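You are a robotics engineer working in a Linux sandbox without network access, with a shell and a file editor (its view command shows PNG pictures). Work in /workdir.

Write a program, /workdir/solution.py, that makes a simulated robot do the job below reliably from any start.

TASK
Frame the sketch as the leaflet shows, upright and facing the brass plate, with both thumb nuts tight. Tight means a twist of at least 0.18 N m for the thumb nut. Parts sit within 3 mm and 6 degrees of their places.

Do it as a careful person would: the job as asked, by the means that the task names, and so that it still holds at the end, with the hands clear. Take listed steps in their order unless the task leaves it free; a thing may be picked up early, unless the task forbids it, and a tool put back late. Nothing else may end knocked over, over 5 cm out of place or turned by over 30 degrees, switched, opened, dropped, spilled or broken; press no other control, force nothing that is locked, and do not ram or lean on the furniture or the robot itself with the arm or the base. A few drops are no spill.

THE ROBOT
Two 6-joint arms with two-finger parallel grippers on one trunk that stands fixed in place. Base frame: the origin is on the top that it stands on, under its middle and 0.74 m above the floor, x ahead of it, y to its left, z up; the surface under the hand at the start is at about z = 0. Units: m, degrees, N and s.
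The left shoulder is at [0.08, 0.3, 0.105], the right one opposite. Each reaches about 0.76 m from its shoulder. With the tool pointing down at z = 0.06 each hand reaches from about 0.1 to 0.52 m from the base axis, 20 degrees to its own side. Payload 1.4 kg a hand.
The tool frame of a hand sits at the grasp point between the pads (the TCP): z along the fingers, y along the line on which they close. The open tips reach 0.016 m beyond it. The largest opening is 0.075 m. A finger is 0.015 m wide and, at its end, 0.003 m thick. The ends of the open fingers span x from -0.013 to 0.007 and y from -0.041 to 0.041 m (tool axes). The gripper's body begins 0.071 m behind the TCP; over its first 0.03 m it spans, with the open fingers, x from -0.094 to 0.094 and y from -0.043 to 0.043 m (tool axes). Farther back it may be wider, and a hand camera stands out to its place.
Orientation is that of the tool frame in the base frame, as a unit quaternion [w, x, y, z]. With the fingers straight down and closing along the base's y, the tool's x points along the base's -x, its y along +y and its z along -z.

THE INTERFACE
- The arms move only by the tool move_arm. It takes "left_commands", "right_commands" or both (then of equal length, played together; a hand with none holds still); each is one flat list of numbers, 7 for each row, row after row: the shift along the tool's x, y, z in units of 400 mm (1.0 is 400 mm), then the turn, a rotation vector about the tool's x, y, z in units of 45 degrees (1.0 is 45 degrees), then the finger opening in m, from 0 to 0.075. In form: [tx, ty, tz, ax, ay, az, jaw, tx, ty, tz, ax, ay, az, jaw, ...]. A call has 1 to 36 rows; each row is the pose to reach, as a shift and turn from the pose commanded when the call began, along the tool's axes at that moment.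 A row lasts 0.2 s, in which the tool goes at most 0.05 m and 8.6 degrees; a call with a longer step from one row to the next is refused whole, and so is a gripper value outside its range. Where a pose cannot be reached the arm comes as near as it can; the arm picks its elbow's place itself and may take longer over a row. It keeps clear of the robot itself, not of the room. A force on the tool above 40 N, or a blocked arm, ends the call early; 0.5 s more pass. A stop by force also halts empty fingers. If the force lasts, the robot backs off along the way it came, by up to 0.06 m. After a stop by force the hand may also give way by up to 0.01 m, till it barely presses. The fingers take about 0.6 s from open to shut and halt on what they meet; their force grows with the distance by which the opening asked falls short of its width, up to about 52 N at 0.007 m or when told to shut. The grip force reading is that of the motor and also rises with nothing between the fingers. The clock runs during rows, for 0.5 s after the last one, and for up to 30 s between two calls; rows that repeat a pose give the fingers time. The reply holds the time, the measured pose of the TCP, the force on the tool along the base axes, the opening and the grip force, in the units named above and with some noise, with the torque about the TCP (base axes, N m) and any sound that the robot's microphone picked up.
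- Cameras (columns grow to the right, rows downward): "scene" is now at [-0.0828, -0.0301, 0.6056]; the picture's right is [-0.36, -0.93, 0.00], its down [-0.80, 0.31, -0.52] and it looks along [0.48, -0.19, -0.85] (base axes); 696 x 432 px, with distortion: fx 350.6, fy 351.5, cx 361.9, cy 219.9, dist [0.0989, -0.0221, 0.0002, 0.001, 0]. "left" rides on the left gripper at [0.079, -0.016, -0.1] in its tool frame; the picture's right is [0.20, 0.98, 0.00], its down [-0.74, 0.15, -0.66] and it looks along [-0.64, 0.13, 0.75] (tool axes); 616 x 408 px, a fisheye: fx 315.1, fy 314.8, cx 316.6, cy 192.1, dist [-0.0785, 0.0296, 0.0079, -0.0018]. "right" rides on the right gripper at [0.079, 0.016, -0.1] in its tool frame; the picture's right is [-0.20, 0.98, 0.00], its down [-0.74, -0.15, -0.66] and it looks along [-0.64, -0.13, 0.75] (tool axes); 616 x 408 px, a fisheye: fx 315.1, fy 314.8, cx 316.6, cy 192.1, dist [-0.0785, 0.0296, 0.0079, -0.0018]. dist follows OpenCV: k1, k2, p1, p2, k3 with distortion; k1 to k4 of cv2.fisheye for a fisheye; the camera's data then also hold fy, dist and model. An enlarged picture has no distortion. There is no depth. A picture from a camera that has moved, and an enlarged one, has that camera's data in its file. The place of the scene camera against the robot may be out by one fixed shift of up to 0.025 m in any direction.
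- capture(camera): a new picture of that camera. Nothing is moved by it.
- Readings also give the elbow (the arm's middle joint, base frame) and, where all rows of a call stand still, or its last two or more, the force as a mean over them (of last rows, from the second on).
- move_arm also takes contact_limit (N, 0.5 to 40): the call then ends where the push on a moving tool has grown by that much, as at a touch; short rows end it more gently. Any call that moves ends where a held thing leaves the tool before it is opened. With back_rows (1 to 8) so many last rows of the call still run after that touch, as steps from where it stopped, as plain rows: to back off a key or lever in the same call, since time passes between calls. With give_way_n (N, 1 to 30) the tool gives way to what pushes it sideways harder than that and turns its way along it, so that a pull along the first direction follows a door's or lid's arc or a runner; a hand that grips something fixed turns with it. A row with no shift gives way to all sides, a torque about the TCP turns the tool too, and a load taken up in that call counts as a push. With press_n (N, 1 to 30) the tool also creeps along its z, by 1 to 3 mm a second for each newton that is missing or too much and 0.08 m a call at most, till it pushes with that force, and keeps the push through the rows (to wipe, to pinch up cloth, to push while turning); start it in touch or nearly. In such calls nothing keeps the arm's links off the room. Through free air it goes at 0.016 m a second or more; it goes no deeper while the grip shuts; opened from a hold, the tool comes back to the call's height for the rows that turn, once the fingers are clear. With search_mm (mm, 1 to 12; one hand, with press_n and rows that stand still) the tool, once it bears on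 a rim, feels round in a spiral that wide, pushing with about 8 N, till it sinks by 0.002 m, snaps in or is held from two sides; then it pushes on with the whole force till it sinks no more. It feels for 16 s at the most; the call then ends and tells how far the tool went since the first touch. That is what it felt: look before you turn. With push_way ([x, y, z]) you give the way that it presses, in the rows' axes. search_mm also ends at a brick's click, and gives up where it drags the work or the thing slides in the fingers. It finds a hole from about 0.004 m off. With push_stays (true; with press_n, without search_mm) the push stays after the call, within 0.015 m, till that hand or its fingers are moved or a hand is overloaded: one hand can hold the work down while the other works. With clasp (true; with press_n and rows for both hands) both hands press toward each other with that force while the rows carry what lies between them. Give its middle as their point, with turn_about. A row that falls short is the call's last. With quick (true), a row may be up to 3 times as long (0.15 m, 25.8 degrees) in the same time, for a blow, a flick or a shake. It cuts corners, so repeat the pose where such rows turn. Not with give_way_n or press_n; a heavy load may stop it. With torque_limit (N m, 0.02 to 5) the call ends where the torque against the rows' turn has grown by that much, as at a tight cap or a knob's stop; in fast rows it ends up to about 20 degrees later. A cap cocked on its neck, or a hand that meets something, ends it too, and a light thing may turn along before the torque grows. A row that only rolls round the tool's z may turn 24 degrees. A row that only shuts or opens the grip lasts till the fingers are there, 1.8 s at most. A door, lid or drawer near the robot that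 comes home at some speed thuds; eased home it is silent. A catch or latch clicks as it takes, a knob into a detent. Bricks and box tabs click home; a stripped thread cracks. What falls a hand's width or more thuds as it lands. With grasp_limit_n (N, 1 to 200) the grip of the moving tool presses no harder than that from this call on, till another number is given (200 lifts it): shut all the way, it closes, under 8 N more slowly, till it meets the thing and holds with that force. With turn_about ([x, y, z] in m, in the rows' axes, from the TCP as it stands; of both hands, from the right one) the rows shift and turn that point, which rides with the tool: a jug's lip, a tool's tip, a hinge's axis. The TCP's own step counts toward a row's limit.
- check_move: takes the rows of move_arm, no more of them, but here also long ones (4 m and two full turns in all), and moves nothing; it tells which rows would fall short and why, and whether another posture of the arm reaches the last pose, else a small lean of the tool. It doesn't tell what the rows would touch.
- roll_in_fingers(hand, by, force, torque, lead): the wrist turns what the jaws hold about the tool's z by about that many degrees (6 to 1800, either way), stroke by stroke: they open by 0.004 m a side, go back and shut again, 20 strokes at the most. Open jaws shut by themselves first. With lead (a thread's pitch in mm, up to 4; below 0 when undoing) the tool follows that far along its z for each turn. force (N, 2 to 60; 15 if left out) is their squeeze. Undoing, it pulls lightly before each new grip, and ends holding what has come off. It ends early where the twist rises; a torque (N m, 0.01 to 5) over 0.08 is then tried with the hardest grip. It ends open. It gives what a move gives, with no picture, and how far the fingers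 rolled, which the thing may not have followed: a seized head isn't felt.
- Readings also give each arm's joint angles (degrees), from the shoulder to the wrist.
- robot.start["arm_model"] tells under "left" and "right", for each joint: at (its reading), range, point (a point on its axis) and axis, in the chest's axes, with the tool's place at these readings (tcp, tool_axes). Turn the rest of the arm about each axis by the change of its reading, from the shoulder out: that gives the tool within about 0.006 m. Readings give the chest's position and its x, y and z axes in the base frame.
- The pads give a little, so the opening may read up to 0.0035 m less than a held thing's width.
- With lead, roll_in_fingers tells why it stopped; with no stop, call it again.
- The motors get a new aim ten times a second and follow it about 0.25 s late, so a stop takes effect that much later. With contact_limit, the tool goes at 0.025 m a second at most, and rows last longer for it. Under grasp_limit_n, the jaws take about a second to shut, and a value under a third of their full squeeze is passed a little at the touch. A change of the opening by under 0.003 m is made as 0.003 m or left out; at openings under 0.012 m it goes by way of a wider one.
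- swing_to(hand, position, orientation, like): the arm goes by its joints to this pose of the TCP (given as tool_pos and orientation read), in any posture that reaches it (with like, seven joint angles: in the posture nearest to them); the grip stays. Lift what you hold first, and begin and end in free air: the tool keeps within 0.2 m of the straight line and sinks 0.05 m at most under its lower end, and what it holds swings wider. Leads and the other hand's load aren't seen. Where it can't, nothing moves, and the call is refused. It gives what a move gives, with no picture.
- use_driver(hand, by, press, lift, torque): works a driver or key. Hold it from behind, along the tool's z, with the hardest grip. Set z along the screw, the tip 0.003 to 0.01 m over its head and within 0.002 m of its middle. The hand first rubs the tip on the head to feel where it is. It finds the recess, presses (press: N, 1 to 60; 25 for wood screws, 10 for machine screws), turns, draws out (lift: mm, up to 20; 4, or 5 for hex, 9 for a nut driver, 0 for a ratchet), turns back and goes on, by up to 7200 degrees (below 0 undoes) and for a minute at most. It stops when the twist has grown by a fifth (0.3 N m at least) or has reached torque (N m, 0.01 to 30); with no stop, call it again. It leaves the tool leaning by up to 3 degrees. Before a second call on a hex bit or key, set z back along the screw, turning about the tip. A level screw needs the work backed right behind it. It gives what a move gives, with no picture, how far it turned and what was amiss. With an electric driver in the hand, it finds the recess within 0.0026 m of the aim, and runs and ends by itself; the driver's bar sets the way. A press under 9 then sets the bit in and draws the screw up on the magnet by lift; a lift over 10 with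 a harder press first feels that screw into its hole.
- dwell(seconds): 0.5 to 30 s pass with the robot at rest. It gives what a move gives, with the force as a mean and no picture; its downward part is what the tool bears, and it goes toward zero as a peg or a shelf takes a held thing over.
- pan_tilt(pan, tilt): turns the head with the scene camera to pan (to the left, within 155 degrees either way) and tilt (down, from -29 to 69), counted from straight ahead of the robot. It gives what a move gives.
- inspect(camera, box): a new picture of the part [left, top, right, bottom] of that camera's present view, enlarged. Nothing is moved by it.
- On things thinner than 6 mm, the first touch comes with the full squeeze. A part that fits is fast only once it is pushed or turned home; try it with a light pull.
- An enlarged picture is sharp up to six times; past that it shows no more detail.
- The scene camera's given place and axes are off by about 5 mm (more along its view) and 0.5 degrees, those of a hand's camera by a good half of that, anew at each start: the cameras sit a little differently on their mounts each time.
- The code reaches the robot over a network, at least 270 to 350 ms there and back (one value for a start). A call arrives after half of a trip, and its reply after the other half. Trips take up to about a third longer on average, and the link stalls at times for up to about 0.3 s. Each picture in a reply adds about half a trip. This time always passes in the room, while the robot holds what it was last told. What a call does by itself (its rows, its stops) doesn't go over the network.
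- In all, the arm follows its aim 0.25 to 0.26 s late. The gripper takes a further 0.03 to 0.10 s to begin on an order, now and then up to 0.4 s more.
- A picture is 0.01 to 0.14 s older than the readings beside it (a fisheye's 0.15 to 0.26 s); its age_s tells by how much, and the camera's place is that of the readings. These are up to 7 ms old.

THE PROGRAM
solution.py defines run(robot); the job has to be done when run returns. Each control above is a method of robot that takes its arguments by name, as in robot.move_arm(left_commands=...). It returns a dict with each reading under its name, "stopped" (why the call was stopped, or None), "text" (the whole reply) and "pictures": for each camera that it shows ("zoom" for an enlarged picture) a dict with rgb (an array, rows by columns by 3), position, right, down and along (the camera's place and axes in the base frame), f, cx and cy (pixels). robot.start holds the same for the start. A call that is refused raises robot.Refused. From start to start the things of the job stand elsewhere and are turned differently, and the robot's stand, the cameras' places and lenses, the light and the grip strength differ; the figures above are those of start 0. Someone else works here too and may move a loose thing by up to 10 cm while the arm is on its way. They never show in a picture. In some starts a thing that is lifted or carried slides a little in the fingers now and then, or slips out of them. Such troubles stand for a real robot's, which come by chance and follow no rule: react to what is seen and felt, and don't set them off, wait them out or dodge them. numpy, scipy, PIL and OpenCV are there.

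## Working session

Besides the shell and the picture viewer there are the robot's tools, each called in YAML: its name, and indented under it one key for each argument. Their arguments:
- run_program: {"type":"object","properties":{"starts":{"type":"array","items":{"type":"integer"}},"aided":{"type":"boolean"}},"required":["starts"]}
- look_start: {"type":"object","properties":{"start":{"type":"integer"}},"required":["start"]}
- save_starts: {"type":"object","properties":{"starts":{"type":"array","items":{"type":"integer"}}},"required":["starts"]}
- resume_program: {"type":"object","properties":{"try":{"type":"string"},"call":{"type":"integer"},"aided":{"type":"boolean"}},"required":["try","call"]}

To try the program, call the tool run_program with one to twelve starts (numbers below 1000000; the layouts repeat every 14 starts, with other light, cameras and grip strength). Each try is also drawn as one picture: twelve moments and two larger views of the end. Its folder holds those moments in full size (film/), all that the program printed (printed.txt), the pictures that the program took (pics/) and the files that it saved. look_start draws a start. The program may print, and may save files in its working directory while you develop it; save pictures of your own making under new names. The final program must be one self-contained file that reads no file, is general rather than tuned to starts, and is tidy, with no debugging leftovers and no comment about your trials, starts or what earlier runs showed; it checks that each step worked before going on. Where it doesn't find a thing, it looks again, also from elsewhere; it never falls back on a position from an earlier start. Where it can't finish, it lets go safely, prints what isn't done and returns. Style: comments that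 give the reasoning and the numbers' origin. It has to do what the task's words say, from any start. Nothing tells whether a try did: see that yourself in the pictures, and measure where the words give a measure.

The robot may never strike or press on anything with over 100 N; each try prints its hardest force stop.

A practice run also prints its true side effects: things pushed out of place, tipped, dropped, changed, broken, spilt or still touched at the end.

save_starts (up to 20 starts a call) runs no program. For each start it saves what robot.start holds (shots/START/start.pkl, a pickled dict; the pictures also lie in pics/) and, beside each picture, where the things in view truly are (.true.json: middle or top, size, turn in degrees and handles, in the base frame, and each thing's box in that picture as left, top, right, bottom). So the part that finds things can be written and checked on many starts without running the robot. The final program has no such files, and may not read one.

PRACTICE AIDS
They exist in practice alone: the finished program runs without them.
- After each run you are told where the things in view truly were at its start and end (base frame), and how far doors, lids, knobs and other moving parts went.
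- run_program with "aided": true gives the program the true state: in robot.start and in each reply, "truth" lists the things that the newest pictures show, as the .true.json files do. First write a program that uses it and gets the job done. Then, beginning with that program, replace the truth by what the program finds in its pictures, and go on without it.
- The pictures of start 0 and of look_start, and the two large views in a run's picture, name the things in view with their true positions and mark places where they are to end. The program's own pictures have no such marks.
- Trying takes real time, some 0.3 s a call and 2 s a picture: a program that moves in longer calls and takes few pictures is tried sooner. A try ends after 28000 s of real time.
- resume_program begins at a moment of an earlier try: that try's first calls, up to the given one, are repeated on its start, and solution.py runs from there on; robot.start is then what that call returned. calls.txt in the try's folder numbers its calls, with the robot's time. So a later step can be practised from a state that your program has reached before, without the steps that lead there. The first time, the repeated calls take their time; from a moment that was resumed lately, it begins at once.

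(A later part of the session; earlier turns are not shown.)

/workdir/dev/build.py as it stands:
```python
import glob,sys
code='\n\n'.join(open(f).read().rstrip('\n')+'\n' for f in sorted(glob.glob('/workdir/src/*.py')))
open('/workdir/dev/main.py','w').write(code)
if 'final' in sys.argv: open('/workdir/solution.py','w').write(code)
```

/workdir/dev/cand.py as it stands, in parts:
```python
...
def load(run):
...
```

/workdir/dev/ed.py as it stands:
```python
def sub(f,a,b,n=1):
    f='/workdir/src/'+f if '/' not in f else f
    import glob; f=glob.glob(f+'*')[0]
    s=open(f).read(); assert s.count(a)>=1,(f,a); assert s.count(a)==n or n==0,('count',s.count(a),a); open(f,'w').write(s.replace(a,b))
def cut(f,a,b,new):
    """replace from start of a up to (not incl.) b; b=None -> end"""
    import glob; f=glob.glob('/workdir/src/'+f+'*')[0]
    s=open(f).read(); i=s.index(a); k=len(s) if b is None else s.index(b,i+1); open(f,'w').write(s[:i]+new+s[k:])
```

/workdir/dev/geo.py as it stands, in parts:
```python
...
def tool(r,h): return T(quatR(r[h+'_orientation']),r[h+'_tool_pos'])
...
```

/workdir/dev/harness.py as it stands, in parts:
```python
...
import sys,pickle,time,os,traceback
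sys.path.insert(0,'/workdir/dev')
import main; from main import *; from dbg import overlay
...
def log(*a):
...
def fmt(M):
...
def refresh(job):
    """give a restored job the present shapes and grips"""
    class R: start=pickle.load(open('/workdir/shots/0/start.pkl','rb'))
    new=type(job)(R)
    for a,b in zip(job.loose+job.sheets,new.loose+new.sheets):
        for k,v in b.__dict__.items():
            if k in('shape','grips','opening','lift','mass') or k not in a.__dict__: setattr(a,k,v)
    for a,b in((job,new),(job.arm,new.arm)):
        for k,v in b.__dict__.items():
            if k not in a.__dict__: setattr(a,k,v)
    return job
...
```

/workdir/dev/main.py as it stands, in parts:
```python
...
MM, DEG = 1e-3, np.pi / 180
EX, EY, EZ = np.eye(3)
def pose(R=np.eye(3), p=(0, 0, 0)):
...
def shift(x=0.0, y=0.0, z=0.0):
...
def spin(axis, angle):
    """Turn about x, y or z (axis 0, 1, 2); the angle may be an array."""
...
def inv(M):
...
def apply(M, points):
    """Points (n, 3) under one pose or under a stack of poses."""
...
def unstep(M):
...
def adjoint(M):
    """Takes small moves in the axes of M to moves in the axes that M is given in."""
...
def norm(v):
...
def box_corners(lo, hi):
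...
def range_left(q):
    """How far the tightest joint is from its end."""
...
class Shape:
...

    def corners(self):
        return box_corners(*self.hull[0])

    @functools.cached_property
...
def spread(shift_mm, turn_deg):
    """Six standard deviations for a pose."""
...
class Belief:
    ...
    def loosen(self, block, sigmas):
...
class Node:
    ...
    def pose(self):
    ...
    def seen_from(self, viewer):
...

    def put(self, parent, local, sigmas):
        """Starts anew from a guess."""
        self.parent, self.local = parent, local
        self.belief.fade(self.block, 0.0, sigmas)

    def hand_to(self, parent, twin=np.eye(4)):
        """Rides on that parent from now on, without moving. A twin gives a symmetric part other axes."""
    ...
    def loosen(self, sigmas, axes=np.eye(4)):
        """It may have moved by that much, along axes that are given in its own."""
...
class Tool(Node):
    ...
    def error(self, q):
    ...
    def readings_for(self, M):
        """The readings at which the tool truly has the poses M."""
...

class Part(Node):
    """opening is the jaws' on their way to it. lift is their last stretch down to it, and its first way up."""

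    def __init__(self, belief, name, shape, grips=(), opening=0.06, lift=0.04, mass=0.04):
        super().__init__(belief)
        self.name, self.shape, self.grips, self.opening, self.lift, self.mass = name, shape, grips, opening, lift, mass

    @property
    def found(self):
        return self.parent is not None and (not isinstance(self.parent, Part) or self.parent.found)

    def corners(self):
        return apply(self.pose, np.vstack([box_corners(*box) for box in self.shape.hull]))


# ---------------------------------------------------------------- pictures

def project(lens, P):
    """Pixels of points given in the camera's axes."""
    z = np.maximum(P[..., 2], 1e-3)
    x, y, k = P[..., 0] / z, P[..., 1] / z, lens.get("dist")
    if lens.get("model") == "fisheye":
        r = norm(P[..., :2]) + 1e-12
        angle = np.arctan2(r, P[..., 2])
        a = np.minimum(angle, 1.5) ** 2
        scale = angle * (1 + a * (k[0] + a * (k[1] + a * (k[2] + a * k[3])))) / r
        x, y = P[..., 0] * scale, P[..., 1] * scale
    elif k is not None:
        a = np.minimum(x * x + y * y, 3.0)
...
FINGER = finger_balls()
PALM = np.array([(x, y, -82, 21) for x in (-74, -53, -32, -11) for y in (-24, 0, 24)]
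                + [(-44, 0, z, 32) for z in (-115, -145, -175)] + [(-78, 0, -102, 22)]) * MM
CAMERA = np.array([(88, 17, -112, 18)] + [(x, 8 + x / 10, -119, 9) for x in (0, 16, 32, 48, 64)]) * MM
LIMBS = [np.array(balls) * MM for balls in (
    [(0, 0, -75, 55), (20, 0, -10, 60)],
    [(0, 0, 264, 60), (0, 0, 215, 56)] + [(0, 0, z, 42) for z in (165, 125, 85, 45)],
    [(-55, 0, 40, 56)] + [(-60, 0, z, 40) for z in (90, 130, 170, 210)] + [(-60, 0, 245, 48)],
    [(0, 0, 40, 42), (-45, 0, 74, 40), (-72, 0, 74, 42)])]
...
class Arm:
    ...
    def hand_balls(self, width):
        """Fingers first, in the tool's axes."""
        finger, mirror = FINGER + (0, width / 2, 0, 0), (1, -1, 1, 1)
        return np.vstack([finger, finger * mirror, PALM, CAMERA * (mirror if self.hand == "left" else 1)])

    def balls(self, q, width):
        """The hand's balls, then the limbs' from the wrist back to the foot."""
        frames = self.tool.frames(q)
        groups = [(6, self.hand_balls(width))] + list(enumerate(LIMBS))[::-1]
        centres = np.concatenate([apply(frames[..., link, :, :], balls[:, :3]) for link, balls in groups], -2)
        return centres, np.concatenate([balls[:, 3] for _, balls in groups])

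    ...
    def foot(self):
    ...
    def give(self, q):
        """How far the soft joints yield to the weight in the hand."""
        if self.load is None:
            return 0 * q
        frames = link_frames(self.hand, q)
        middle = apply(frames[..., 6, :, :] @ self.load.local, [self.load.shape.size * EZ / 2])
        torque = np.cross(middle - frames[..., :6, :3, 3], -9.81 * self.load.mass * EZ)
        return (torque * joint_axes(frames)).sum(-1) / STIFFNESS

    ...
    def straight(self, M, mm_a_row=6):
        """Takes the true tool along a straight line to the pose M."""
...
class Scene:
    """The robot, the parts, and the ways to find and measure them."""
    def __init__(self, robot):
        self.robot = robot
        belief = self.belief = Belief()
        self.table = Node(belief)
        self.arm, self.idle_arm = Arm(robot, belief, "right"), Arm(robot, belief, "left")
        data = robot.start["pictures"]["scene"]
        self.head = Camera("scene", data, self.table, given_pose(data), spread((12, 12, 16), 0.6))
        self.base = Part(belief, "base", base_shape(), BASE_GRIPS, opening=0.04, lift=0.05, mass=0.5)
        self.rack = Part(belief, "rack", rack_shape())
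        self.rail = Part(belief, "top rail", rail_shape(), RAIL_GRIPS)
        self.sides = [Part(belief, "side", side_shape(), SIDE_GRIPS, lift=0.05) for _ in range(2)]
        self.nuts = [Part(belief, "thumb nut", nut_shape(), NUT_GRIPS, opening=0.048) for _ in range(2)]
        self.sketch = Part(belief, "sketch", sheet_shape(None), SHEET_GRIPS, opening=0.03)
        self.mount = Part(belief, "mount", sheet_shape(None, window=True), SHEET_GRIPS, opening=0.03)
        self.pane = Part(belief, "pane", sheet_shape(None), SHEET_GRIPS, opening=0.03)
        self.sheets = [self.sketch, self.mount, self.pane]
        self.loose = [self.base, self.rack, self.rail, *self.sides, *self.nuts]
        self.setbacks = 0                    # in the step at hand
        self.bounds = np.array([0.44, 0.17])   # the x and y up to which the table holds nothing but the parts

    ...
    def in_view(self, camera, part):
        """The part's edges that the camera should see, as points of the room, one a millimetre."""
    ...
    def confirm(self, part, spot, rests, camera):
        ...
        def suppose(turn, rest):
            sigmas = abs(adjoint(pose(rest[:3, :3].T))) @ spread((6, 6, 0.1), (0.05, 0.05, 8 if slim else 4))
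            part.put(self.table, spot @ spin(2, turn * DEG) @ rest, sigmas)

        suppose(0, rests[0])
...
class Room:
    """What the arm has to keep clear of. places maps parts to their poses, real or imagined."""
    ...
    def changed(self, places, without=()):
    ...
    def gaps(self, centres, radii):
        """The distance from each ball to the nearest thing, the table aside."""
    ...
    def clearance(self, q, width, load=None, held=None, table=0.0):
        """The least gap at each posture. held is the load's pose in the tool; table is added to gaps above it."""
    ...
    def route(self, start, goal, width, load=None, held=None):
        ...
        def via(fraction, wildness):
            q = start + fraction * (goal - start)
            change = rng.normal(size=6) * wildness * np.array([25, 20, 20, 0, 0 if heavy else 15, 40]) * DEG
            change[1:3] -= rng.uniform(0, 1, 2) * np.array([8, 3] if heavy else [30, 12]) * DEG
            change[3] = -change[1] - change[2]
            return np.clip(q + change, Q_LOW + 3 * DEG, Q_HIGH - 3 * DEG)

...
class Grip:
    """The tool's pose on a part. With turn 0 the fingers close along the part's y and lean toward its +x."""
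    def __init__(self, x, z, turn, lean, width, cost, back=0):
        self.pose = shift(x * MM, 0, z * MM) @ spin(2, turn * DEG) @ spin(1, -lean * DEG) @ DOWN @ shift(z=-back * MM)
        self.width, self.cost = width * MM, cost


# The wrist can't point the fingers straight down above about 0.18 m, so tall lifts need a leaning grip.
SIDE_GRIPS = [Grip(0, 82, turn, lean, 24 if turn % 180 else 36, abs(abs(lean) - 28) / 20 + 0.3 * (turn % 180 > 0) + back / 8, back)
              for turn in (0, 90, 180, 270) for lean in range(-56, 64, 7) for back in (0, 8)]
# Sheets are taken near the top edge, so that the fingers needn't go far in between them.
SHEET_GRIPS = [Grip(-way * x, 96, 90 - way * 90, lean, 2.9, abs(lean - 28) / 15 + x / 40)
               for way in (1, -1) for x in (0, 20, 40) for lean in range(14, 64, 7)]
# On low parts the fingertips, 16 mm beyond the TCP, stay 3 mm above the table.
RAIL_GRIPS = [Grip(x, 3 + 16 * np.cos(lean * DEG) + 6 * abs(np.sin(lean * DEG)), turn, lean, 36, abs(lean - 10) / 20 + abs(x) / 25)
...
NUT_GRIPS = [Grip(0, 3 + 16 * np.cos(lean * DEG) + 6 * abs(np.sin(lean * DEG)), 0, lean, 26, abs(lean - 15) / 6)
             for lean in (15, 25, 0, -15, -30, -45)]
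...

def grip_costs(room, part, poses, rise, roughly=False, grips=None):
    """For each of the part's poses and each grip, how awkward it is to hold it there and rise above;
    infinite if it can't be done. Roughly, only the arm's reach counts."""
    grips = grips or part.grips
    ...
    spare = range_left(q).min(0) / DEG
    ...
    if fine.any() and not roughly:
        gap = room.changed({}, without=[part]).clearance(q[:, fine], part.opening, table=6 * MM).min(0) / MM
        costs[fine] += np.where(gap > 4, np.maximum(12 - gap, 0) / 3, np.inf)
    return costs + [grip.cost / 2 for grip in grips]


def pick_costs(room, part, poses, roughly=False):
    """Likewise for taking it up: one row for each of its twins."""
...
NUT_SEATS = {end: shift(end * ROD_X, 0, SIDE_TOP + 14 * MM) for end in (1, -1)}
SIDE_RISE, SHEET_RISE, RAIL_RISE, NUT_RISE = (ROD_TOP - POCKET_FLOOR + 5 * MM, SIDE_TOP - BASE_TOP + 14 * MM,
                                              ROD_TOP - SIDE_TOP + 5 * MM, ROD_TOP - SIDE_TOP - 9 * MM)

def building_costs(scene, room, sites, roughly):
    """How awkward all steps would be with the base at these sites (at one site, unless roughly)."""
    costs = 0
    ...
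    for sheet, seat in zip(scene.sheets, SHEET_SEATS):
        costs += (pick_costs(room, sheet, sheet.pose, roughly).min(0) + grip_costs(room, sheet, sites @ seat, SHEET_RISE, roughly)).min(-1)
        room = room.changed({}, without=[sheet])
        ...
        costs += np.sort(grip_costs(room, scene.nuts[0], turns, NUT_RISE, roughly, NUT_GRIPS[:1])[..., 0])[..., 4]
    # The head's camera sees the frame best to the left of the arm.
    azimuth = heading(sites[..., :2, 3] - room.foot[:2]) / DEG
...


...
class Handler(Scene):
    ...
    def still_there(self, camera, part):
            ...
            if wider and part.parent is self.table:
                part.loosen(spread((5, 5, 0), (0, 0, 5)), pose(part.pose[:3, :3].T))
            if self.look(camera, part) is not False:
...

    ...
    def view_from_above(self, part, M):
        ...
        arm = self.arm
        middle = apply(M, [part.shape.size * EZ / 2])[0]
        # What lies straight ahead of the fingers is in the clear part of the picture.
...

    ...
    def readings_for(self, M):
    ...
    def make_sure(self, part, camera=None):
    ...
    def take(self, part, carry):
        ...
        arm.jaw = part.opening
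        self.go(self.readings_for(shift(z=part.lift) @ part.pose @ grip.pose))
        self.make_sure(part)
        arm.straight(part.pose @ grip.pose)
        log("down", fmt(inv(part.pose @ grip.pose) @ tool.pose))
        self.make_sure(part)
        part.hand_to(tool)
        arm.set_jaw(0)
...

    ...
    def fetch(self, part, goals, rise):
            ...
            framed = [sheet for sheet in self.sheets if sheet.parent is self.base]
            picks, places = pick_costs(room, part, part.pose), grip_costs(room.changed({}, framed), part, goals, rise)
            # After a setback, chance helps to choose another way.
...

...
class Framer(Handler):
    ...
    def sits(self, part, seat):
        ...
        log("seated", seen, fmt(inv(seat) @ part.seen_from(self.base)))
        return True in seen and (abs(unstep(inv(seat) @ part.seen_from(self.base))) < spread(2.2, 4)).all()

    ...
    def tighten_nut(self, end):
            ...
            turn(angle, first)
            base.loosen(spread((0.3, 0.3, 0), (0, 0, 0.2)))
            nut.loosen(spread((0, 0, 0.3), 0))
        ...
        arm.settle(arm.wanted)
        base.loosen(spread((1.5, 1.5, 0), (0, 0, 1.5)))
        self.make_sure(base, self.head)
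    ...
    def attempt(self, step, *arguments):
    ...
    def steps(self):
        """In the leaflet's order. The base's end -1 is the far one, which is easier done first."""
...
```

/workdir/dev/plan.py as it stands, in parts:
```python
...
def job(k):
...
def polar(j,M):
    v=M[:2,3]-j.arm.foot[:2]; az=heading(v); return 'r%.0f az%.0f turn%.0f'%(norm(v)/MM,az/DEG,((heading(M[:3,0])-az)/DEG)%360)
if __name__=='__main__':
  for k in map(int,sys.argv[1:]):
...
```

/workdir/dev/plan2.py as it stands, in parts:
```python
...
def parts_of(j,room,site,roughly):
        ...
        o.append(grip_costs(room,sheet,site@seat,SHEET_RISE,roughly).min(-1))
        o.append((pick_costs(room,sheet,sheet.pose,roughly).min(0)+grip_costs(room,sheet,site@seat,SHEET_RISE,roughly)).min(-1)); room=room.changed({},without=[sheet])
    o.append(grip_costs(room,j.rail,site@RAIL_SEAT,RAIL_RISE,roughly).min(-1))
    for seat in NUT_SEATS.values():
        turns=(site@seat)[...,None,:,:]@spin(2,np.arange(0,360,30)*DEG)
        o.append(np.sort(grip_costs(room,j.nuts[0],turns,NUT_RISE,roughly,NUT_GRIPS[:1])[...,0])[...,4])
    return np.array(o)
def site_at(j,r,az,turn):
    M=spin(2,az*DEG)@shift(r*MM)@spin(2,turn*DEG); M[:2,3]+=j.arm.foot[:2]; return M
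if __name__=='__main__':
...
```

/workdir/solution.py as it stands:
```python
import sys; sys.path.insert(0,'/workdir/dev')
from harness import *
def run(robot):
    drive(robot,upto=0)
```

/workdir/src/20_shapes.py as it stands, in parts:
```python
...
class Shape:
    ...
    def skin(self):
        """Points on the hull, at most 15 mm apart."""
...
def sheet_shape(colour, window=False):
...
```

```bash
cd /workdir && cat > dev/plan3.py <<'E'
from plan2 import *
for k in (3,9,10,0):
    j=job(k); s=j.sketch; print(k,polar(j,s.pose),j.arm.tool.error(j.arm.q)/DEG, j.arm.foot)
    for tilt in(0,5):
      for way in(1,-1):
        for lean in(0,14,28,42,56):
            g=Grip(-way*20,96,90-way*90,lean,2.9,0); M=s.pose@spin(0,tilt*DEG)@g.pose
            q=j.arm.tool.readings_for(np.array([shift(z=z)@M for z in(0,.026,.04)]))
            if k==3 or (lean in(14,28,42) and tilt): print('  tilt',tilt,'way',way,'lean',lean,np.round(q[1]/DEG),np.round(range_left(q)/DEG))
E
python dev/plan3.py; python - <<'E'
import pickle
s=pickle.load(open('/workdir/shots/0/start.pkl','rb'))
for j in s['arm_model']['right']['joints'] if 'joints' in s['arm_model']['right'] else s['arm_model']['right'].items(): print(j)
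E
```

```text
3 r394 az23 turn271 [ 1.29  0.16 -0.08 -0.61  0.99 -1.26] [ 0.06 -0.29  0.1 ]
  tilt 0 way 1 lean 0 [18. 34. 61. 89. -1. 87.] [ 5. -1. -5.]
  tilt 0 way 1 lean 14 [24. 34. 60. 91. 13. 93.] [ 4. -3. -7.]
  tilt 0 way 1 lean 28 [29. 36. 58. 94. 26. 99.] [  0.  -6. -10.]
  tilt 0 way 1 lean 42 [ 35.  40.  55. 100.  39. 108.] [ -6. -12. -16.]
  tilt 0 way 1 lean 56 [ 39.  46.  51. 110.  50. 119.] [-16. -22. -26.]
  tilt 0 way -1 lean 0 [ 24.  34.  62.  89.  -1. -86.] [ 5. -1. -5.]
  tilt 0 way -1 lean 14 [ 19.  35.  59.  92. -15. -92.] [ 3. -4. -8.]
  tilt 0 way -1 lean 28 [ 13.  37.  56.  96. -28. -99.] [ -1.  -8. -12.]
  tilt 0 way -1 lean 42 [   8.   42.   52.  103.  -41. -108.] [ -8. -15. -19.]
  tilt 0 way -1 lean 56 [   3.   49.   47.  114.  -52. -120.] [-19. -26. -30.]
  tilt 5 way 1 lean 0 [18. 26. 73. 80. -1. 87.] [14.  8.  4.]
  tilt 5 way 1 lean 14 [24. 26. 72. 82. 13. 93.] [12.  6.  3.]
  tilt 5 way 1 lean 28 [ 30.  28.  70.  85.  27. 100.] [ 9.  3. -1.]
  tilt 5 way 1 lean 42 [ 35.  32.  67.  92.  40. 109.] [ 2. -4. -7.]
  tilt 5 way 1 lean 56 [ 40.  39.  63. 102.  51. 121.] [ -9. -14. -18.]
  tilt 5 way -1 lean 0 [ 25.  26.  74.  80.  -1. -86.] [14.  8.  4.]
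  tilt 5 way -1 lean 14 [ 18.  27.  71.  83. -15. -93.] [12.  5.  2.]
  tilt 5 way -1 lean 28 [  12.   29.   69.   87.  -29. -100.] [ 7.  1. -3.]
  tilt 5 way -1 lean 42 [   7.   34.   65.   94.  -42. -109.] [ -0.  -6. -10.]
  tilt 5 way -1 lean 56 [   2.   41.   60.  106.  -53. -122.] [-12. -18. -22.]
9 r381 az9 turn267 [ 0.    0.75 -0.68 -1.19 -1.08  0.45] [ 0.04 -0.3   0.1 ]
  tilt 5 way 1 lean 14 [11. 23. 76. 83. 15. 95.] [11.  5.  2.]
  tilt 5 way 1 lean 28 [ 18.  26.  73.  88.  28. 102.] [ 7.  0. -3.]
  tilt 5 way 1 lean 42 [ 23.  31.  69.  95.  41. 112.] [ -1.  -7. -11.]
  tilt 5 way -1 lean 14 [  6.  22.  77.  81. -13. -91.] [13.  7.  4.]
  tilt 5 way -1 lean 28 [ -0.  24.  76.  84. -27. -98.] [10.  4.  1.]
  tilt 5 way -1 lean 42 [  -6.   27.   74.   90.  -40. -107.] [ 4. -2. -5.]
10 r357 az8 turn267 [ 0.08  1.23  0.11 -1.82  1.25 -1.06] [ 0.06 -0.29  0.11]
  tilt 5 way 1 lean 14 [11. 16. 84. 81. 13. 97.] [13.  7.  4.]
  tilt 5 way 1 lean 28 [ 18.  20.  81.  86.  26. 105.] [ 8.  2. -1.]
  tilt 5 way 1 lean 42 [ 24.  25.  77.  94.  38. 116.] [ 0. -6. -9.]
  tilt 5 way -1 lean 14 [  5.  16.  85.  79. -15. -89.] [15.  9.  6.]
  tilt 5 way -1 lean 28 [ -1.  17.  84.  82. -29. -96.] [12.  6.  3.]
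  tilt 5 way -1 lean 42 [  -8.   21.   82.   87.  -42. -106.] [ 6.  1. -3.]
0 r440 az33 turn244 [ 0.28  0.11  0.09 -3.38 -3.05  1.57] [ 0.04 -0.31  0.1 ]
  tilt 5 way 1 lean 14 [ 35.  45.  40. 103.  15. 117.] [ -7. -15. -21.]
  tilt 5 way 1 lean 28 [ 39.  60.  14. 124.  26. 125.] [-32. -36. -37.]
  tilt 5 way 1 lean 42 [ 43.  64.  14. 132.  36. 134.] [-42. -44. -46.]
  tilt 5 way -1 lean 14 [ 31.  34.  59.  83. -10. -67.] [12.  5.  1.]
  tilt 5 way -1 lean 28 [ 25.  28.  70.  74. -23. -70.] [20. 14. 10.]
  tilt 5 way -1 lean 42 [ 20.  24.  78.  67. -38. -74.] [27. 21. 18.]
('at', [0.45, 25.67, 0.0, 73.67, 81.77, 89.41, 0.75])
('range', [[-148.0, 173.0], [-88.0, 118.0], [0.0, 0.0], [2.0, 175.0], [-88.0, 88.0], [2.0, 178.0], [-118.0, 118.0]])
('point', [[0.06, -0.3, -0.0409], [0.08, -0.2998, 0.0], [0.08, -0.2998, 0.0], [0.1944, -0.2989, 0.238], [0.4459, -0.297, 0.2574], [0.4839, -0.2967, 0.1826], [0.4437, -0.2966, 0.1481]])
('axis', [[0.0, 0.0, 1.0], [-0.0078, 1.0, 0.0], [0.0, 0.0, 0.0], [-0.0078, 1.0, 0.0], [-0.0078, 1.0, 0.0], [-0.9998, -0.0078, 0.0195], [-0.0196, 0.0102, -0.9998]])
('slides', [False, False, False, False, False, False, False])
('tcp', [0.3972, -0.2951, 0.018])
('tool_axes', [[-0.9998, 0.0054, 0.0197], [0.0056, 0.9999, 0.0101], [-0.0196, 0.0102, -0.9998]])
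```

```bash
cd /workdir && python - <<'E'
import sys; sys.path.insert(0,'/workdir/dev')
from ed import *
sub('30','''        self.name, self.shape, self.grips, self.opening, self.lift, self.mass = name, shape, grips, opening, lift, mass
''','''        self.name, self.shape, self.grips, self.opening, self.lift, self.mass = name, shape, grips, opening, lift, mass
        self.rock = np.eye(4)

    @property
    def stance(self):
        """The pose that the closing fingers give it."""
        return self.pose @ self.rock
''')
cut('60','        self.sketch = Part(','        self.loose =','''        self.sketch = Part(belief, "sketch", sheet_shape(None), sheet_grips(96, 82), opening=0.032, lift=0.028)
        self.mount = Part(belief, "mount", sheet_shape(None, window=True), sheet_grips(96), opening=0.032, lift=0.028)
        self.pane = Part(belief, "pane", sheet_shape(None), sheet_grips(96), opening=0.032, lift=0.028)
        self.sheets = [self.sketch, self.mount, self.pane]
        for sheet in self.sheets:
            # It leans back in its slot by 3 degrees. Rocked forward, it spares the wrist twice that angle.
            sheet.rock = spin(0, 5 * DEG)
''')
cut('70','# Sheets are taken near','# On low parts','')
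sub('70','''

def grip_costs(''','''

def sheet_grips(*heights):
    """Sheets are taken near the top edge, so that the fingers needn't go far in between them."""
    return [Grip(-way * x, z, 90 - way * 90, lean, 2.9, abs(lean - 28) / 15 + x / 40 + (96 - z) / 14)
            for z in heights for way in (1, -1) for x in (0, 20, 40) for lean in range(14, 57, 7)]


def grip_costs(''')
sub('70','pick_costs(room, sheet, sheet.pose, roughly)','pick_costs(room, sheet, sheet.stance, roughly)')
sub('80','pick_costs(room, part, part.pose), grip_costs','pick_costs(room, part, part.stance), grip_costs')
sub('80','''shift(z=part.lift) @ part.pose @ grip.pose))
        self.make_sure(part)
        arm.straight(part.pose @ grip.pose)
        log("down", fmt(inv(part.pose @ grip.pose) @ tool.pose))
        self.make_sure(part)
        part.hand_to(tool)''','''shift(z=part.lift) @ part.stance @ grip.pose))
        self.make_sure(part)
        arm.straight(part.stance @ grip.pose)
        log("down", fmt(inv(part.stance @ grip.pose) @ tool.pose))
        self.make_sure(part)
        part.hand_to(tool, part.rock)''')
sub('/workdir/dev/harness.py',"'opening','lift','mass')","'opening','lift','mass','rock')")
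sub('/workdir/dev/plan2.py',"sheet,sheet.pose,roughly","sheet,sheet.stance,roughly")
E
python dev/build.py; (python dev/plan.py 0 1 2 3 4 5 6 > /tmp/o1 2>&1 & python dev/plan.py 7 8 9 10 11 12 13 >/tmp/o2 2>&1; wait); cat /tmp/o1 /tmp/o2 | sed 's/np.float64//g'
cat > dev/plan4.py <<'E'
from plan2 import *
for k in map(int,sys.argv[1:]):
    j=job(k); print(k,'side+ side- (place,both)x3 rail nut+ nut-',polar(j,j.rack.pose),j.bounds)
    for r,az,turn in((260,60,180),(275,66,180),(290,66,180),(275,72,180),(275,60,204),(275,66,156),(275,-45,180)):
        S=site_at(j,r,az,turn); room=Room(j,{p:p.pose for p in[j.rack]+j.sheets}); g=room.gaps(apply(S,j.base.shape.skin[j.base.shape.skin[:,2]==0])+.01*EZ,0).min()
        print('  ',r,az,turn,'gap %.0f'%(g/MM),np.round(parts_of(j,room.changed({j.base:S}),S,False),1))
E
python dev/plan4.py 4 6 2
```

```text
0 base r262 az40 turn232 -> r260 az42 turn228 ['side'] ((19.7), (27.0), (6.6)) pick 0.8 3s
1 base r265 az43 turn227 -> r265 az43 turn227 [] ((7.1), (16.2), (0.0)) pick 0.8 3s
2 base r192 az55 turn41 -> r245 az60 turn156 [] ((10.9), (32.7), (3.9)) pick 0.8 6s
3 base r213 az42 turn243 -> r275 az48 turn216 [] ((15.2), (23.7), (3.9)) pick 0.8 8s
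4 base r164 az31 turn238 -> r290 az72 turn180 [] ((17.4), (26.7), (7.8)) pick 0.8 8s
5 base r187 az6 turn171 -> r260 az72 turn156 ['top rail'] ((15.7), (27.7), (8.9)) pick 1.4 7s
6 base r193 az38 turn236 -> False [] [] pick 0.8 1s
7 base r192 az71 turn291 -> r305 az66 turn180 [] ((6.8), (16.1), (3.9)) pick 0.5 7s
8 base r210 az57 turn160 -> r275 az66 turn156 [] ((9.2), (17.2), (4.0)) pick 0.8 6s
9 base r182 az-75 turn282 -> r275 az48 turn216 ['top rail'] ((17.5), (25.2), (8.6)) pick 0.8 6s
10 base r313 az71 turn222 -> r290 az72 turn216 [] ((12.1), (22.2), (3.7)) pick 0.8 6s
11 base r356 az-26 turn282 -> r290 az48 turn216 ['top rail'] ((11.0), (17.4), (8.5)) pick 0.8 7s
12 base r169 az34 turn237 -> r260 az54 turn216 ['side'] ((14.2), (22.8), (7.1)) pick 0.8 3s
13 base r233 az56 turn204 -> r260 az60 turn216 [] ((8.8), (17.2), (3.7)) pick 0.8 3s
4 side+ side- (place,both)x3 rail nut+ nut- r275 az-9 turn280 [0.46 0.13]
   260 60 180 gap 50 [inf 0.8 0.  3.7 0.  3.6 0.  2.6 0.  2.5 1.3]
   275 66 180 gap 62 [inf 0.8 0.  3.5 0.  3.5 0.  2.4 0.  1.9 1.8]
   290 66 180 gap 48 [0.9 0.8 0.  3.5 0.  3.5 0.  2.4 0.  1.4 2.5]
   275 72 180 gap 40 [inf 0.8 0.  3.5 0.  3.5 0.  2.4 0.  1.9 1.8]
   275 60 204 gap 63 [0.4 0.8 0.1 4.7 0.1 4.6 0.  3.4 0.  1.9 3. ]
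   275 66 156 gap 39 [0.3 0.8 0.  4.3 0.  4.4 0.  3.6 0.  1.7 3.2]
   275 -45 180 gap 25 [inf 0.8 0.  3.5 0.  3.5 0.  2.4 0.  1.8 1.7]
6 side+ side- (place,both)x3 rail nut+ nut- r329 az33 turn235 [0.39 0.17]
   260 60 180 gap 26 [inf 0.8 0.  2.  0.  2.  0.  0.2 0.3 inf 3.1]
   275 66 180 gap 51 [inf 0.8 0.  2.  0.  2.  0.  0.2 0.3 inf inf]
   290 66 180 gap 51 [1.2 0.8 0.  2.  0.  2.  0.  0.2 0.3 3.1 inf]
   275 72 180 gap 25 [inf 0.8 0.  2.  0.  2.  0.  0.2 0.3 inf inf]
   275 60 204 gap 46 [0.7 0.9 0.1 2.  0.1 2.  0.1 0.2 0.3 inf inf]
   275 66 156 gap 25 [0.6 0.8 0.  2.  0.  2.  0.  0.2 0.3 inf inf]
   275 -45 180 gap 57 [inf 0.8 0.  2.  0.  2.  0.  0.2 0.3 inf inf]
2 side+ side- (place,both)x3 rail nut+ nut- r386 az36 turn225 [0.44 0.27]
   260 60 180 gap 50 [inf 0.8 0.  1.9 0.  1.9 0.  0.1 0.  2.5 1.4]
   275 66 180 gap 57 [inf 0.8 0.  1.9 0.  1.9 0.  0.1 0.  1.9 1.9]
   290 66 180 gap 57 [0.9 0.8 0.  1.9 0.  1.9 0.  0.1 0.  1.5 2.6]
   275 72 180 gap 30 [inf 0.8 0.  1.9 0.  1.9 0.  0.1 0.  1.9 1.9]
   275 60 204 gap 64 [0.3 0.8 0.1 1.9 0.  1.9 0.  0.1 0.  2.  3.2]
   275 66 156 gap 32 [0.3 0.8 0.  1.9 0.1 1.9 0.1 0.1 0.  1.9 3.3]
   275 -45 180 gap 74 [inf 0.8 0.  1.9 0.  1.9 0.  0.1 0.  1.9 1.9]
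```

```bash
cd /workdir && cat > dev/dry.py <<'E'
"""dry run of the whole plan: ideal arm, no pictures"""
from plan import *
class F: w=0.0245; turned=0; rows=0; gap=1; out=[]; j=None
def play(s,path,**o):
    path=np.array(path); F.rows+=len(path)
    if len(path)>1 and range_left(path).min()<-2*DEG: F.out.append('RANGE%.0f'%(range_left(path).min()/DEG))
    if s.jaw==0 and s.load is None: F.turned+=abs(path[-1][5]-s.q[5])
    s.tool.q=path[-1].copy(); s.aim=s.q+s.trim-s.give(s.q); s.width=max(s.jaw,F.w if s.jaw==0 else 0)
    s.reply=dict(right_torque=[0,0,0.3 if F.turned>37 else 0],right_grasp_force=0)
Arm.play=play; Arm.settle=lambda s,q,joints=6:play(s,[q]*36)
def look(s,cam,part,*o):
    n=len(s.in_view(cam,part))
    if part is s.arm.load: F.vis[cam.name]=min(F.vis.get(cam.name,1e9),n)
    return True if n>=25 else None
Scene.look=look; Handler.take_stock=lambda s:None
_take=Handler.take
def take(s,part,carry):
    F.w=carry.grip.width; F.out.append('take %s c%.1f'%(part.name,carry.cost)); _take(s,part,carry)
Handler.take=take
_sd=Handler.set_down
def sd(s,goal): F.out.append('down '+polar(s,goal)); _sd(s,goal)
Handler.set_down=sd
def lg(*a):
    if a[0]=='stroke': F.out.append('stroke %.0f'%a[1]); F.turned=0; F.w=.0245
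    if a[0]=='TROUBLE': F.out.append('TROUBLE '+str(a[1]))
main.log=lg; main.print=lambda *a:None
def run(j,k):
    F.rows=0; t=time.time(); res=[]
    for name,*st in j.steps():
        F.out=[]; F.vis={}
        try: j.attempt(*st)
        except Unfinished as e: res.append('[%s: %s !!!%s]'%(name,', '.join(F.out[:6]),e)); break
        res.append('[%s%s]'%(', '.join(F.out).replace('take ','').replace('thumb ','').replace('top ',''),' v%d'%F.vis['scene'] if F.vis.get('scene',999)<60 else ''))
    print(k,' '.join(res),'rows',F.rows,'%.0fs'%(time.time()-t),flush=True)
if __name__=='__main__':
  for k in map(int,sys.argv[1:]):
    try: run(job(k),k)
    except Exception: print(k,F.out,traceback.format_exc()[-700:])
E
cat > dev/dryall <<'E'
#!/bin/bash
cd /workdir; export OMP_NUM_THREADS=1 OPENBLAS_NUM_THREADS=1; (python dev/dry.py 0 1 2 3 4 5 6 > /tmp/o1 2>&1 & python dev/dry.py 7 8 9 10 11 12 13 >/tmp/o2 2>&1; wait); cat /tmp/o1 /tmp/o2
E
chmod +x dev/dryall; python - <<'E'
import sys; sys.path.insert(0,'/workdir/dev')
from ed import *
cut('70','    for seat in NUT_SEATS.values():',"    # The head's camera sees",'''    for seat in NUT_SEATS.values():
        costs += grip_costs(room, scene.nuts[0], (sites @ seat)[..., None, :, :] @ TURNS[::2], NUT_RISE, roughly).min((-1, -2))
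        # The fingers need a good part of a turn for each stroke.
        reach = range_left(room.arm.tool.readings_for((sites @ shift(z=6 * MM) @ seat)[..., None, :, :] @ TURNS @ NUT_GRIPS[0].pose))
        costs += 24 / np.maximum((reach > 2 * DEG).sum(-1) - 1, 0.1)
''')
sub('70','''def building_costs(''','''TURNS = spin(2, np.arange(0, 360, 15) * DEG)


def building_costs(''')
sub('90','''return True in seen and (abs(unstep(inv(seat) @ part.seen_from(self.base))) < spread(2.2, 4)).all()''','''off = unstep(inv(seat) @ part.seen_from(self.base))
        off[2] = max(off[2], 0)   # it can't be too deep
        return True in seen and (abs(off) < spread(2.5, 4)).all()''')
E
python dev/build.py; dev/dryall
```

```text
0 [base: TROUBLE the side can't be put aside, TROUBLE the side can't be put aside, TROUBLE the side can't be put aside, TROUBLE the side can't be put aside, TROUBLE the side can't be put aside, TROUBLE the side can't be put aside !!!too many setbacks] rows 56 59s
1 [] [side c1.0] [side c3.2, down r270 az0 turn270, side c0.6] [sketch c2.8] [mount c2.8] [pane c1.0] [rail c2.0] [nut c2.3 v13] [stroke 170] [nut c4.4 v2] [stroke 170] rows 3560 11s
2 [base c1.7, down r245 az60 turn156] [side c4.8] [side c3.0, down r270 az-8 turn150, side c1.5 v0] [sketch c1.9] [mount c1.9] [pane c0.2] [top rail: TROUBLE the top rail can't be taken so that it fits, TROUBLE the top rail can't be taken so that it fits, TROUBLE the top rail can't be taken so that it fits, TROUBLE the top rail can't be taken so that it fits, TROUBLE the top rail can't be taken so that it fits, TROUBLE the top rail can't be taken so that it fits !!!too many setbacks] rows 1378 31s
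3 [base c1.9, down r260 az48 turn204] [side c1.1] [side c3.2, down r270 az-56 turn180, side c1.0] [sketch c5.3] [mount c3.6] [pane c1.1] [rail c0.9] [nut c2.3 v36] [stroke 170] [nut c2.3 v0] [stroke 160] rows 3681 15s
4 [base c3.2, down r305 az66 turn192] [side c2.7, down r270 az24 turn330, side c0.9] [side c4.1, down r270 az-64 turn270, side c1.6] [sketch c3.8] [mount c3.7] [pane c2.5] [rail c0.9] [nut c2.3 v55] [stroke 140] [nut c2.3 v0] [stroke 170] rows 3939 17s
5 [base: take top rail c5.3, down r235 az-64 turn60, take base c2.6, down r260 az72 turn156, TROUBLE no clear way for the arm, TROUBLE the base can't be taken so that it fits !!!too many setbacks] rows 320 47s
6 [rail c4.5, down r270 az-48 turn60, base c3.3, down r290 az60 turn204] [side c1.9] [side c0.7] [sketch c2.0] [mount c2.0] [pane c0.2] [rail c1.4] [nut c2.5 v28] [stroke 130] [nut c3.9 v0] [stroke 150] rows 3818 11s
7 [base c1.0, down r305 az72 turn204] [side c0.8] [side c0.2] [sketch c1.9] [mount c1.9] [pane c0.1] [rail c5.1] [nut c2.3 v0] [stroke 155] [nut c2.3 v0] [stroke 170] rows 3636 15s
8 [base c1.7, down r275 az66 turn156] [side c0.8] [side c1.6, down r305 az-8 turn150, side c0.6 v28] [sketch c2.0] [mount c2.0] [pane c0.2] [rail c2.9] [nut c2.3] [stroke 170] [nut c2.3 v0] [stroke 170] rows 3693 14s
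9 [rail c3.9, down r270 az72 turn360, base c1.6, down r275 az48 turn204] [side c2.3, down r305 az-40 turn30, side c0.9] [side c3.4, down r305 az-40 turn210, side c0.6] [sketch c3.8] [mount c2.5] [pane c0.3] [rail c0.9] [nut c2.3 v56] [stroke 155] [nut c2.3 v0] [stroke 160] rows 3945 15s
10 [] [side c1.6] [side c6.1, down r270 az-64 turn210, side c1.1] [sketch c3.9] [mount c2.9] [pane c0.9] [rail c1.4] [nut c2.5 v19] [stroke 140] [nut c2.6 v0] [stroke 170] rows 3683 10s
11 [rail c4.2, down r270 az80 turn360, base c1.6, down r290 az48 turn192] [side c1.5, down r270 az-24 turn90, side c0.8] [side c0.3] [sketch c2.0] [mount c2.0] [pane c0.2] [rail c0.9] [nut c2.3] [stroke 170] [nut c2.3 v26] [stroke 170] rows 3851 16s
12 [side c1.8, down r270 az-56 turn0, base c1.9, down r260 az54 turn204] [side c0.9] [side c3.4] [sketch c2.1] [mount c2.1] [pane c0.3] [rail c0.9] [nut c2.3 v33] [stroke 170] [nut c2.3 v0] [stroke 160] rows 3746 11s
13 [base c1.6, down r290 az60 turn192] [side c0.8] [side c1.1, down r305 az-16 turn210, side c0.1] [sketch c2.1] [mount c2.1] [pane c0.3] [rail c1.0] [nut c2.3 v44] [stroke 160] [nut c2.3 v0] [stroke 170] rows 3673 13s
```

```bash
cd /workdir && cat > dev/d1.py <<'E'
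from dry import *
def show(j,p,room,n=6):
    for rough in(True,False):
        c=pick_costs(room,p,p.stance,rough); print(p.name,polar(j,p.pose),'rough' if rough else 'full',np.isfinite(c).sum())
        for i in np.argsort(c.ravel())[:n]:
            t,g=np.unravel_index(i,c.shape)
            if np.isfinite(c[t,g]):
                M=p.stance@p.shape.twins[t]@p.grips[g].pose; q=j.arm.tool.readings_for(np.array([M,shift(z=p.lift)@M]))
                print('   %.1f'%c[t,g],'tw',t,'tcp',np.round(p.grips[g].pose[:3,3]/MM),'z',np.round(p.grips[g].pose[:3,2],2),'y',np.round(p.grips[g].pose[:3,1]),'q',np.round(q[0]/DEG),'gap',np.round(room.changed({},[p]).clearance(q,p.opening,table=6*MM)/MM))
if __name__=='__main__':
    j=job(0); p=[s for s in j.sides if s.pose[2,2]<.5][0]; print(np.round(p.pose,2)); show(j,p,Room.now(j))
    j=job(2); show(j,j.rail,Room.now(j)); print(np.round(j.rail.pose,2))
E
python dev/d1.py
```

```text
[[-0.6  -0.    0.8   0.11]
 [ 0.8  -0.    0.6  -0.17]
 [-0.    1.    0.    0.02]
 [ 0.    0.    0.    1.  ]]
side r146 az65 turn62 rough 38
   0.9 tw 1 tcp [ 0.  0. 82.] z [ 0.    0.75 -0.66] y [ 1. -0.  0.] q [ 79. -53. 163.  40.  29.  34.] gap [-2. 10.]
   1.0 tw 1 tcp [ 0.  0. 82.] z [ 0.    0.83 -0.56] y [ 1. -0.  0.] q [ 72. -46. 159.  41.  21.  30.] gap [-2. 11.]
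   1.3 tw 1 tcp [ 0.  0. 82.] z [ 0.    0.67 -0.74] y [ 1. -0.  0.] q [ 87. -59. 167.  41.  37.  39.] gap [-12.   9.]
   1.4 tw 1 tcp [-0. -6. 87.] z [ 0.    0.75 -0.66] y [ 1. -0.  0.] q [ 81. -54. 162.  44.  30.  36.] gap [ 0. 10.]
   1.5 tw 1 tcp [-0. -5. 88.] z [ 0.    0.67 -0.74] y [ 1. -0.  0.] q [ 90. -60. 165.  45.  39.  42.] gap [-9. 10.]
   1.5 tw 1 tcp [-0. -7. 86.] z [ 0.    0.83 -0.56] y [ 1. -0.  0.] q [ 74. -47. 158.  44.  22.  31.] gap [ 1. 10.]
side r146 az65 turn62 full 0
top rail r507 az63 turn95 rough 0
top rail r507 az63 turn95 full 0
[[-0.92 -0.39  0.    0.28]
 [ 0.39 -0.92  0.    0.16]
 [ 0.    0.    1.   -0.  ]
 [ 0.    0.    0.    1.  ]]
```

```bash
cd /workdir && cat > dev/d2.py <<'E'
from d1 import *
def who(j,room,q,w):
    c,r=j.arm.balls(q,w); c,r=c[:-5],r[:-5]; o={'table':(c[:,2]-r).min()+6*MM,'fixed':Room(j,{}).gaps(c,r).min()}
    i=Room(j,{}).gaps(c,r).argmin(); o['at']=np.round(c[i]/MM),r[i]
    for p,M in room.places.items():
        g=min((norm(np.maximum(abs(apply(inv(M),c)-(lo+hi)/2)-(hi-lo)/2,0))-r).min() for lo,hi in p.shape.hull)
        if g<.02: o[p.name]=g
    return {k:(round(v/MM) if k!='at' else v) for k,v in o.items()}
if __name__=='__main__':
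    j=job(0); p=[s for s in j.sides if s.pose[2,2]<.5][0]; room=Room.now(j,[p])
    c=pick_costs(room,p,p.stance,True)
    for i in np.argsort(c.ravel())[:38:2]:
        t,g=np.unravel_index(i,c.shape); M=p.stance@p.shape.twins[t]@p.grips[g].pose; q=j.arm.tool.readings_for(M)
        print('%.1f'%c[t,g],t,np.round(M[:3,3]/MM),np.round(M[:3,2],2),np.round(M[:3,0],2),who(j,room,q,.046))
E
python dev/d2.py
```

```text
0.9 1 [ 121. -162.   18.] [ 0.53  0.39 -0.75] [-0.6  -0.45 -0.66] {'table': 9, 'fixed': -1, 'at': (array([  57., -225.,  201.]), np.float64(0.042)), 'thumb nut': 4}
1.3 1 [ 121. -162.   18.] [ 0.6   0.44 -0.67] [-0.54 -0.4  -0.74] {'table': 10, 'fixed': -12, 'at': (array([  44., -238.,  190.]), np.float64(0.042)), 'thumb nut': 4}
1.5 1 [ 116. -166.   23.] [ 0.6   0.44 -0.67] [-0.54 -0.4  -0.74] {'table': 15, 'fixed': -9, 'at': (array([  36., -226.,  173.]), np.float64(0.032)), 'thumb nut': 6}
1.8 1 [ 121. -162.   18.] [-0.17  0.99 -0.  ] [0.99 0.17 0.  ] {'table': -90, 'fixed': -44, 'at': (array([  62., -276.,   18.]), np.float64(0.022)), 'base': -3, 'thumb nut': 18}
2.2 1 [ 121. -162.   18.] [0.96 0.27 0.  ] [-0.27  0.96 -0.  ] {'table': -90, 'fixed': -41, 'at': (array([  62., -256.,   -6.]), np.float64(0.021))}
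2.5 1 [ 119. -170.   18.] [0.31 0.95 0.  ] [-0.95  0.31 -0.  ] {'table': -90, 'fixed': -32, 'at': (array([  51., -273.,   29.]), np.float64(0.009000000000000001)), 'side': 11}
2.7 1 [ 116. -166.   23.] [ 0.66  0.49 -0.57] [-0.46 -0.34 -0.82] {'table': 3, 'fixed': -19, 'at': (array([  30., -249.,  183.]), np.float64(0.042)), 'thumb nut': 6}
2.9 1 [ 121. -162.   18.] [ 0.66  0.49 -0.57] [-0.46 -0.34 -0.82] {'table': -2, 'fixed': -25, 'at': (array([  34., -248.,  177.]), np.float64(0.042)), 'thumb nut': 5}
3.2 1 [ 121. -162.   18.] [ 0.45  0.33 -0.83] [0.66 0.5  0.56] {'table': 8, 'fixed': -35, 'at': (array([  19., -245.,  165.]), np.float64(0.042)), 'thumb nut': 5}
3.3 1 [ 113. -163.   18.] [0.99 0.15 0.  ] [-0.15  0.99 -0.  ] {'table': -90, 'fixed': -35, 'at': (array([  62., -252.,  -19.]), np.float64(0.014))}
3.4 1 [ 121. -162.   18.] [0.2  0.98 0.  ] [-0.98  0.2  -0.  ] {'table': -90, 'fixed': -29, 'at': (array([  51., -269.,   31.]), np.float64(0.009000000000000001)), 'base': 11, 'thumb nut': 19}
4.0 1 [ 121. -162.   18.] [0.8  0.59 0.12] [-0.1  -0.07  0.99] {'table': -141, 'fixed': -72, 'at': (array([  23., -286., -105.]), np.float64(0.042)), 'thumb nut': 5}
4.3 1 [ 117. -165.   24.] [ 0.53  0.39 -0.75] [0.6  0.45 0.66] {'table': 11, 'fixed': -32, 'at': (array([   3., -251.,  155.]), np.float64(0.042)), 'thumb nut': 6}
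4.5 1 [ 114. -164.   18.] [0.96 0.27 0.  ] [-0.27  0.96 -0.  ] {'table': -90, 'fixed': -40, 'at': (array([  36., -267.,   18.]), np.float64(0.022))}
4.5 1 [ 115. -167.   17.] [0.8  0.59 0.12] [-0.1  -0.07  0.99] {'table': -149, 'fixed': -58, 'at': (array([  10., -280., -113.]), np.float64(0.042)), 'thumb nut': 6}
4.8 1 [ 121. -162.   18.] [0.43 0.9  0.  ] [-0.9   0.43 -0.  ] {'table': -90, 'fixed': -45, 'at': (array([  92., -332.,  -54.]), np.float64(0.042)), 'side': 10}
4.9 1 [ 121. -162.   18.] [ 0.8   0.59 -0.12] [0.1  0.07 0.99] {'table': -108, 'fixed': -51, 'at': (array([  25., -234.,  -12.]), np.float64(0.032)), 'thumb nut': 5}
5.1 1 [ 115. -167.   21.] [ 0.75  0.56 -0.36] [-0.29 -0.21 -0.93] {'table': -33, 'fixed': -34, 'at': (array([   5., -252.,  155.]), np.float64(0.042)), 'thumb nut': 6}
5.4 1 [ 121. -162.   18.] [0.8 0.6 0. ] [ 0.6 -0.8  0. ] {'table': -90, 'fixed': -37, 'at': (array([  64., -285.,    4.]), np.float64(0.009000000000000001)), 'thumb nut': 19}
```

```bash
cd /workdir && python - <<'E'
import sys; sys.path.insert(0,'/workdir/dev')
from ed import *
# shapes / parts
sub('20','''    def corners(self):
        return box_corners(*self.hull[0])
''','''    @property
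    def middle(self):
        return self.size * EZ / 2

    def corners(self):
        return box_corners(*self.hull[0])
''')
cut('30','class Part(Node):',None,'''class Part(Node):
    """lift is the fingers' last stretch down to it, and its first way up."""

    def __init__(self, belief, name, shape, grips=(), lift=0.04, mass=0.04):
        super().__init__(belief)
        self.name, self.shape, self.grips, self.lift, self.mass = name, shape, grips, lift, mass
        self.rock = np.eye(4)

    @property
    def found(self):
        return self.parent is not None and (not isinstance(self.parent, Part) or self.parent.found)

    @property
    def stance(self):
        """The pose that the closing fingers give it."""
        return self.pose @ self.rock

    def rest(self, M):
        """The pose M, moved over the table's origin."""
        return shift(*-apply(M, self.shape.middle)[:2]) @ M

    def slide(self, mm, degrees):
        """It may have moved that far over the table."""
        self.loosen(spread((mm, mm, 0.1), (0.05, 0.05, degrees)), pose(self.pose[:3, :3].T, self.shape.middle))

    def corners(self):
        return apply(self.pose, np.vstack([box_corners(*box) for box in self.shape.hull]))
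''')
sub('30','def put(self, parent, local, sigmas):','def put(self, parent, local, sigmas=np.zeros(6)):')
sub('50','[self.load.shape.size * EZ / 2]','[self.load.shape.middle]')
sub('50','''        """The hand's balls, then the limbs' from the wrist back to the foot."""''','''        """The hand's balls, then the limbs' from the wrist back to the foot. The width may be one for each posture."""''')
sub('50','''        return np.vstack([finger, finger * mirror, PALM, CAMERA * (mirror if self.hand == "left" else 1)])''','''        rest = np.vstack([PALM, CAMERA * (mirror if self.hand == "left" else 1)])
        return np.concatenate([finger, finger * mirror, np.broadcast_to(rest, finger.shape[:-2] + rest.shape)], -2)''')
sub('50','finger, mirror = FINGER + (0, width / 2, 0, 0), (1, -1, 1, 1)','finger, mirror = FINGER + np.multiply.outer(width, [(0, 0.5, 0, 0)]), (1, -1, 1, 1)')
sub('50','balls[:, :3]) for link, balls in groups], -2)','balls[..., :3]) for link, balls in groups], -2)')
sub('50','np.concatenate([balls[:, 3] for _, balls in groups])','np.concatenate([self.hand_balls(0), *LIMBS[::-1]])[:, 3]')
sub('60','BASE_GRIPS, opening=0.04, lift=0.05','BASE_GRIPS, lift=0.05')
sub('60','NUT_GRIPS, opening=0.048)','NUT_GRIPS)')
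sub('60','opening=0.032, ','',0)
sub('60','''            sigmas = abs(adjoint(pose(rest[:3, :3].T))) @ spread((6, 6, 0.1), (0.05, 0.05, 8 if slim else 4))
            part.put(self.table, spot @ spin(2, turn * DEG) @ rest, sigmas)
''','''            part.put(self.table, spot @ spin(2, turn * DEG) @ rest)
            part.slide(6, 8 if slim else 4)
''')
sub('80','part.loosen(spread((5, 5, 0), (0, 0, 5)), pose(part.pose[:3, :3].T))','part.slide(5, 5)')
sub('80','middle = apply(M, [part.shape.size * EZ / 2])[0]','middle = apply(M, part.shape.middle)')
sub('90','base.loosen(spread((0.3, 0.3, 0), (0, 0, 0.2)))','base.slide(0.3, 0.2)')
sub('90','base.loosen(spread((1.5, 1.5, 0), (0, 0, 1.5)))','base.slide(1.5, 1.5)')
sub('/workdir/dev/harness.py',"'opening',","")
# grips
sub('70','''        self.width, self.cost = width * MM, cost
''','''        self.width, self.cost = width * MM, cost
        self.opening = max(width + 20, 32) * MM   # on the way to the part
''')
sub('70','''# On low parts the fingertips''','''# Straight across its middle, a lying side can be taken anywhere, but not stood up.
SIDE_GRIPS += [Grip(6 * (turn == 180) - 6 * (turn == 0), 51, turn, lean, 24 if turn % 180 else 36, 12)
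               for turn in (0, 90, 180, 270) for lean in (90,)]
# On low parts the fingertips''')
sub('70','''        gap = room.changed({}, without=[part]).clearance(q[:, fine], part.opening, table=6 * MM).min(0) / MM
''','''        openings = np.broadcast_to([grip.opening for grip in grips], fine.shape)[fine]
        gap = room.changed({}, without=[part]).clearance(q[:, fine], openings, table=6 * MM).min(0) / MM
''')
sub('70',"change[1:3] -= rng.uniform(0, 1, 2) * np.array([8, 3] if heavy else [30, 12]) * DEG","change[1:3] -= rng.uniform(0, 1, 2) ** (1 + 2 * heavy) * np.array([30, 12]) * DEG")
E
python dev/build.py; python - <<'E'
import sys; sys.path.insert(0,'/workdir/dev')
from main import *
np.set_printoptions(precision=3,suppress=True)
for t in (0,90):
  for l in (90,-90): print(t,l,Grip(0,51,t,l,24,1,back=8).pose[:3].ravel())
E
```

```text
0 90 [ 0.     0.     1.    -0.008  0.     1.     0.     0.    -1.     0.
  0.     0.051]
0 -90 [-0.     0.    -1.     0.008  0.     1.     0.     0.     1.     0.
 -0.     0.051]
90 90 [ 0.    -1.     0.    -0.     0.     0.     1.    -0.008 -1.     0.
  0.     0.051]
90 -90 [-0.    -1.    -0.     0.    -0.     0.    -1.     0.008  1.     0.
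 -0.     0.051]
```

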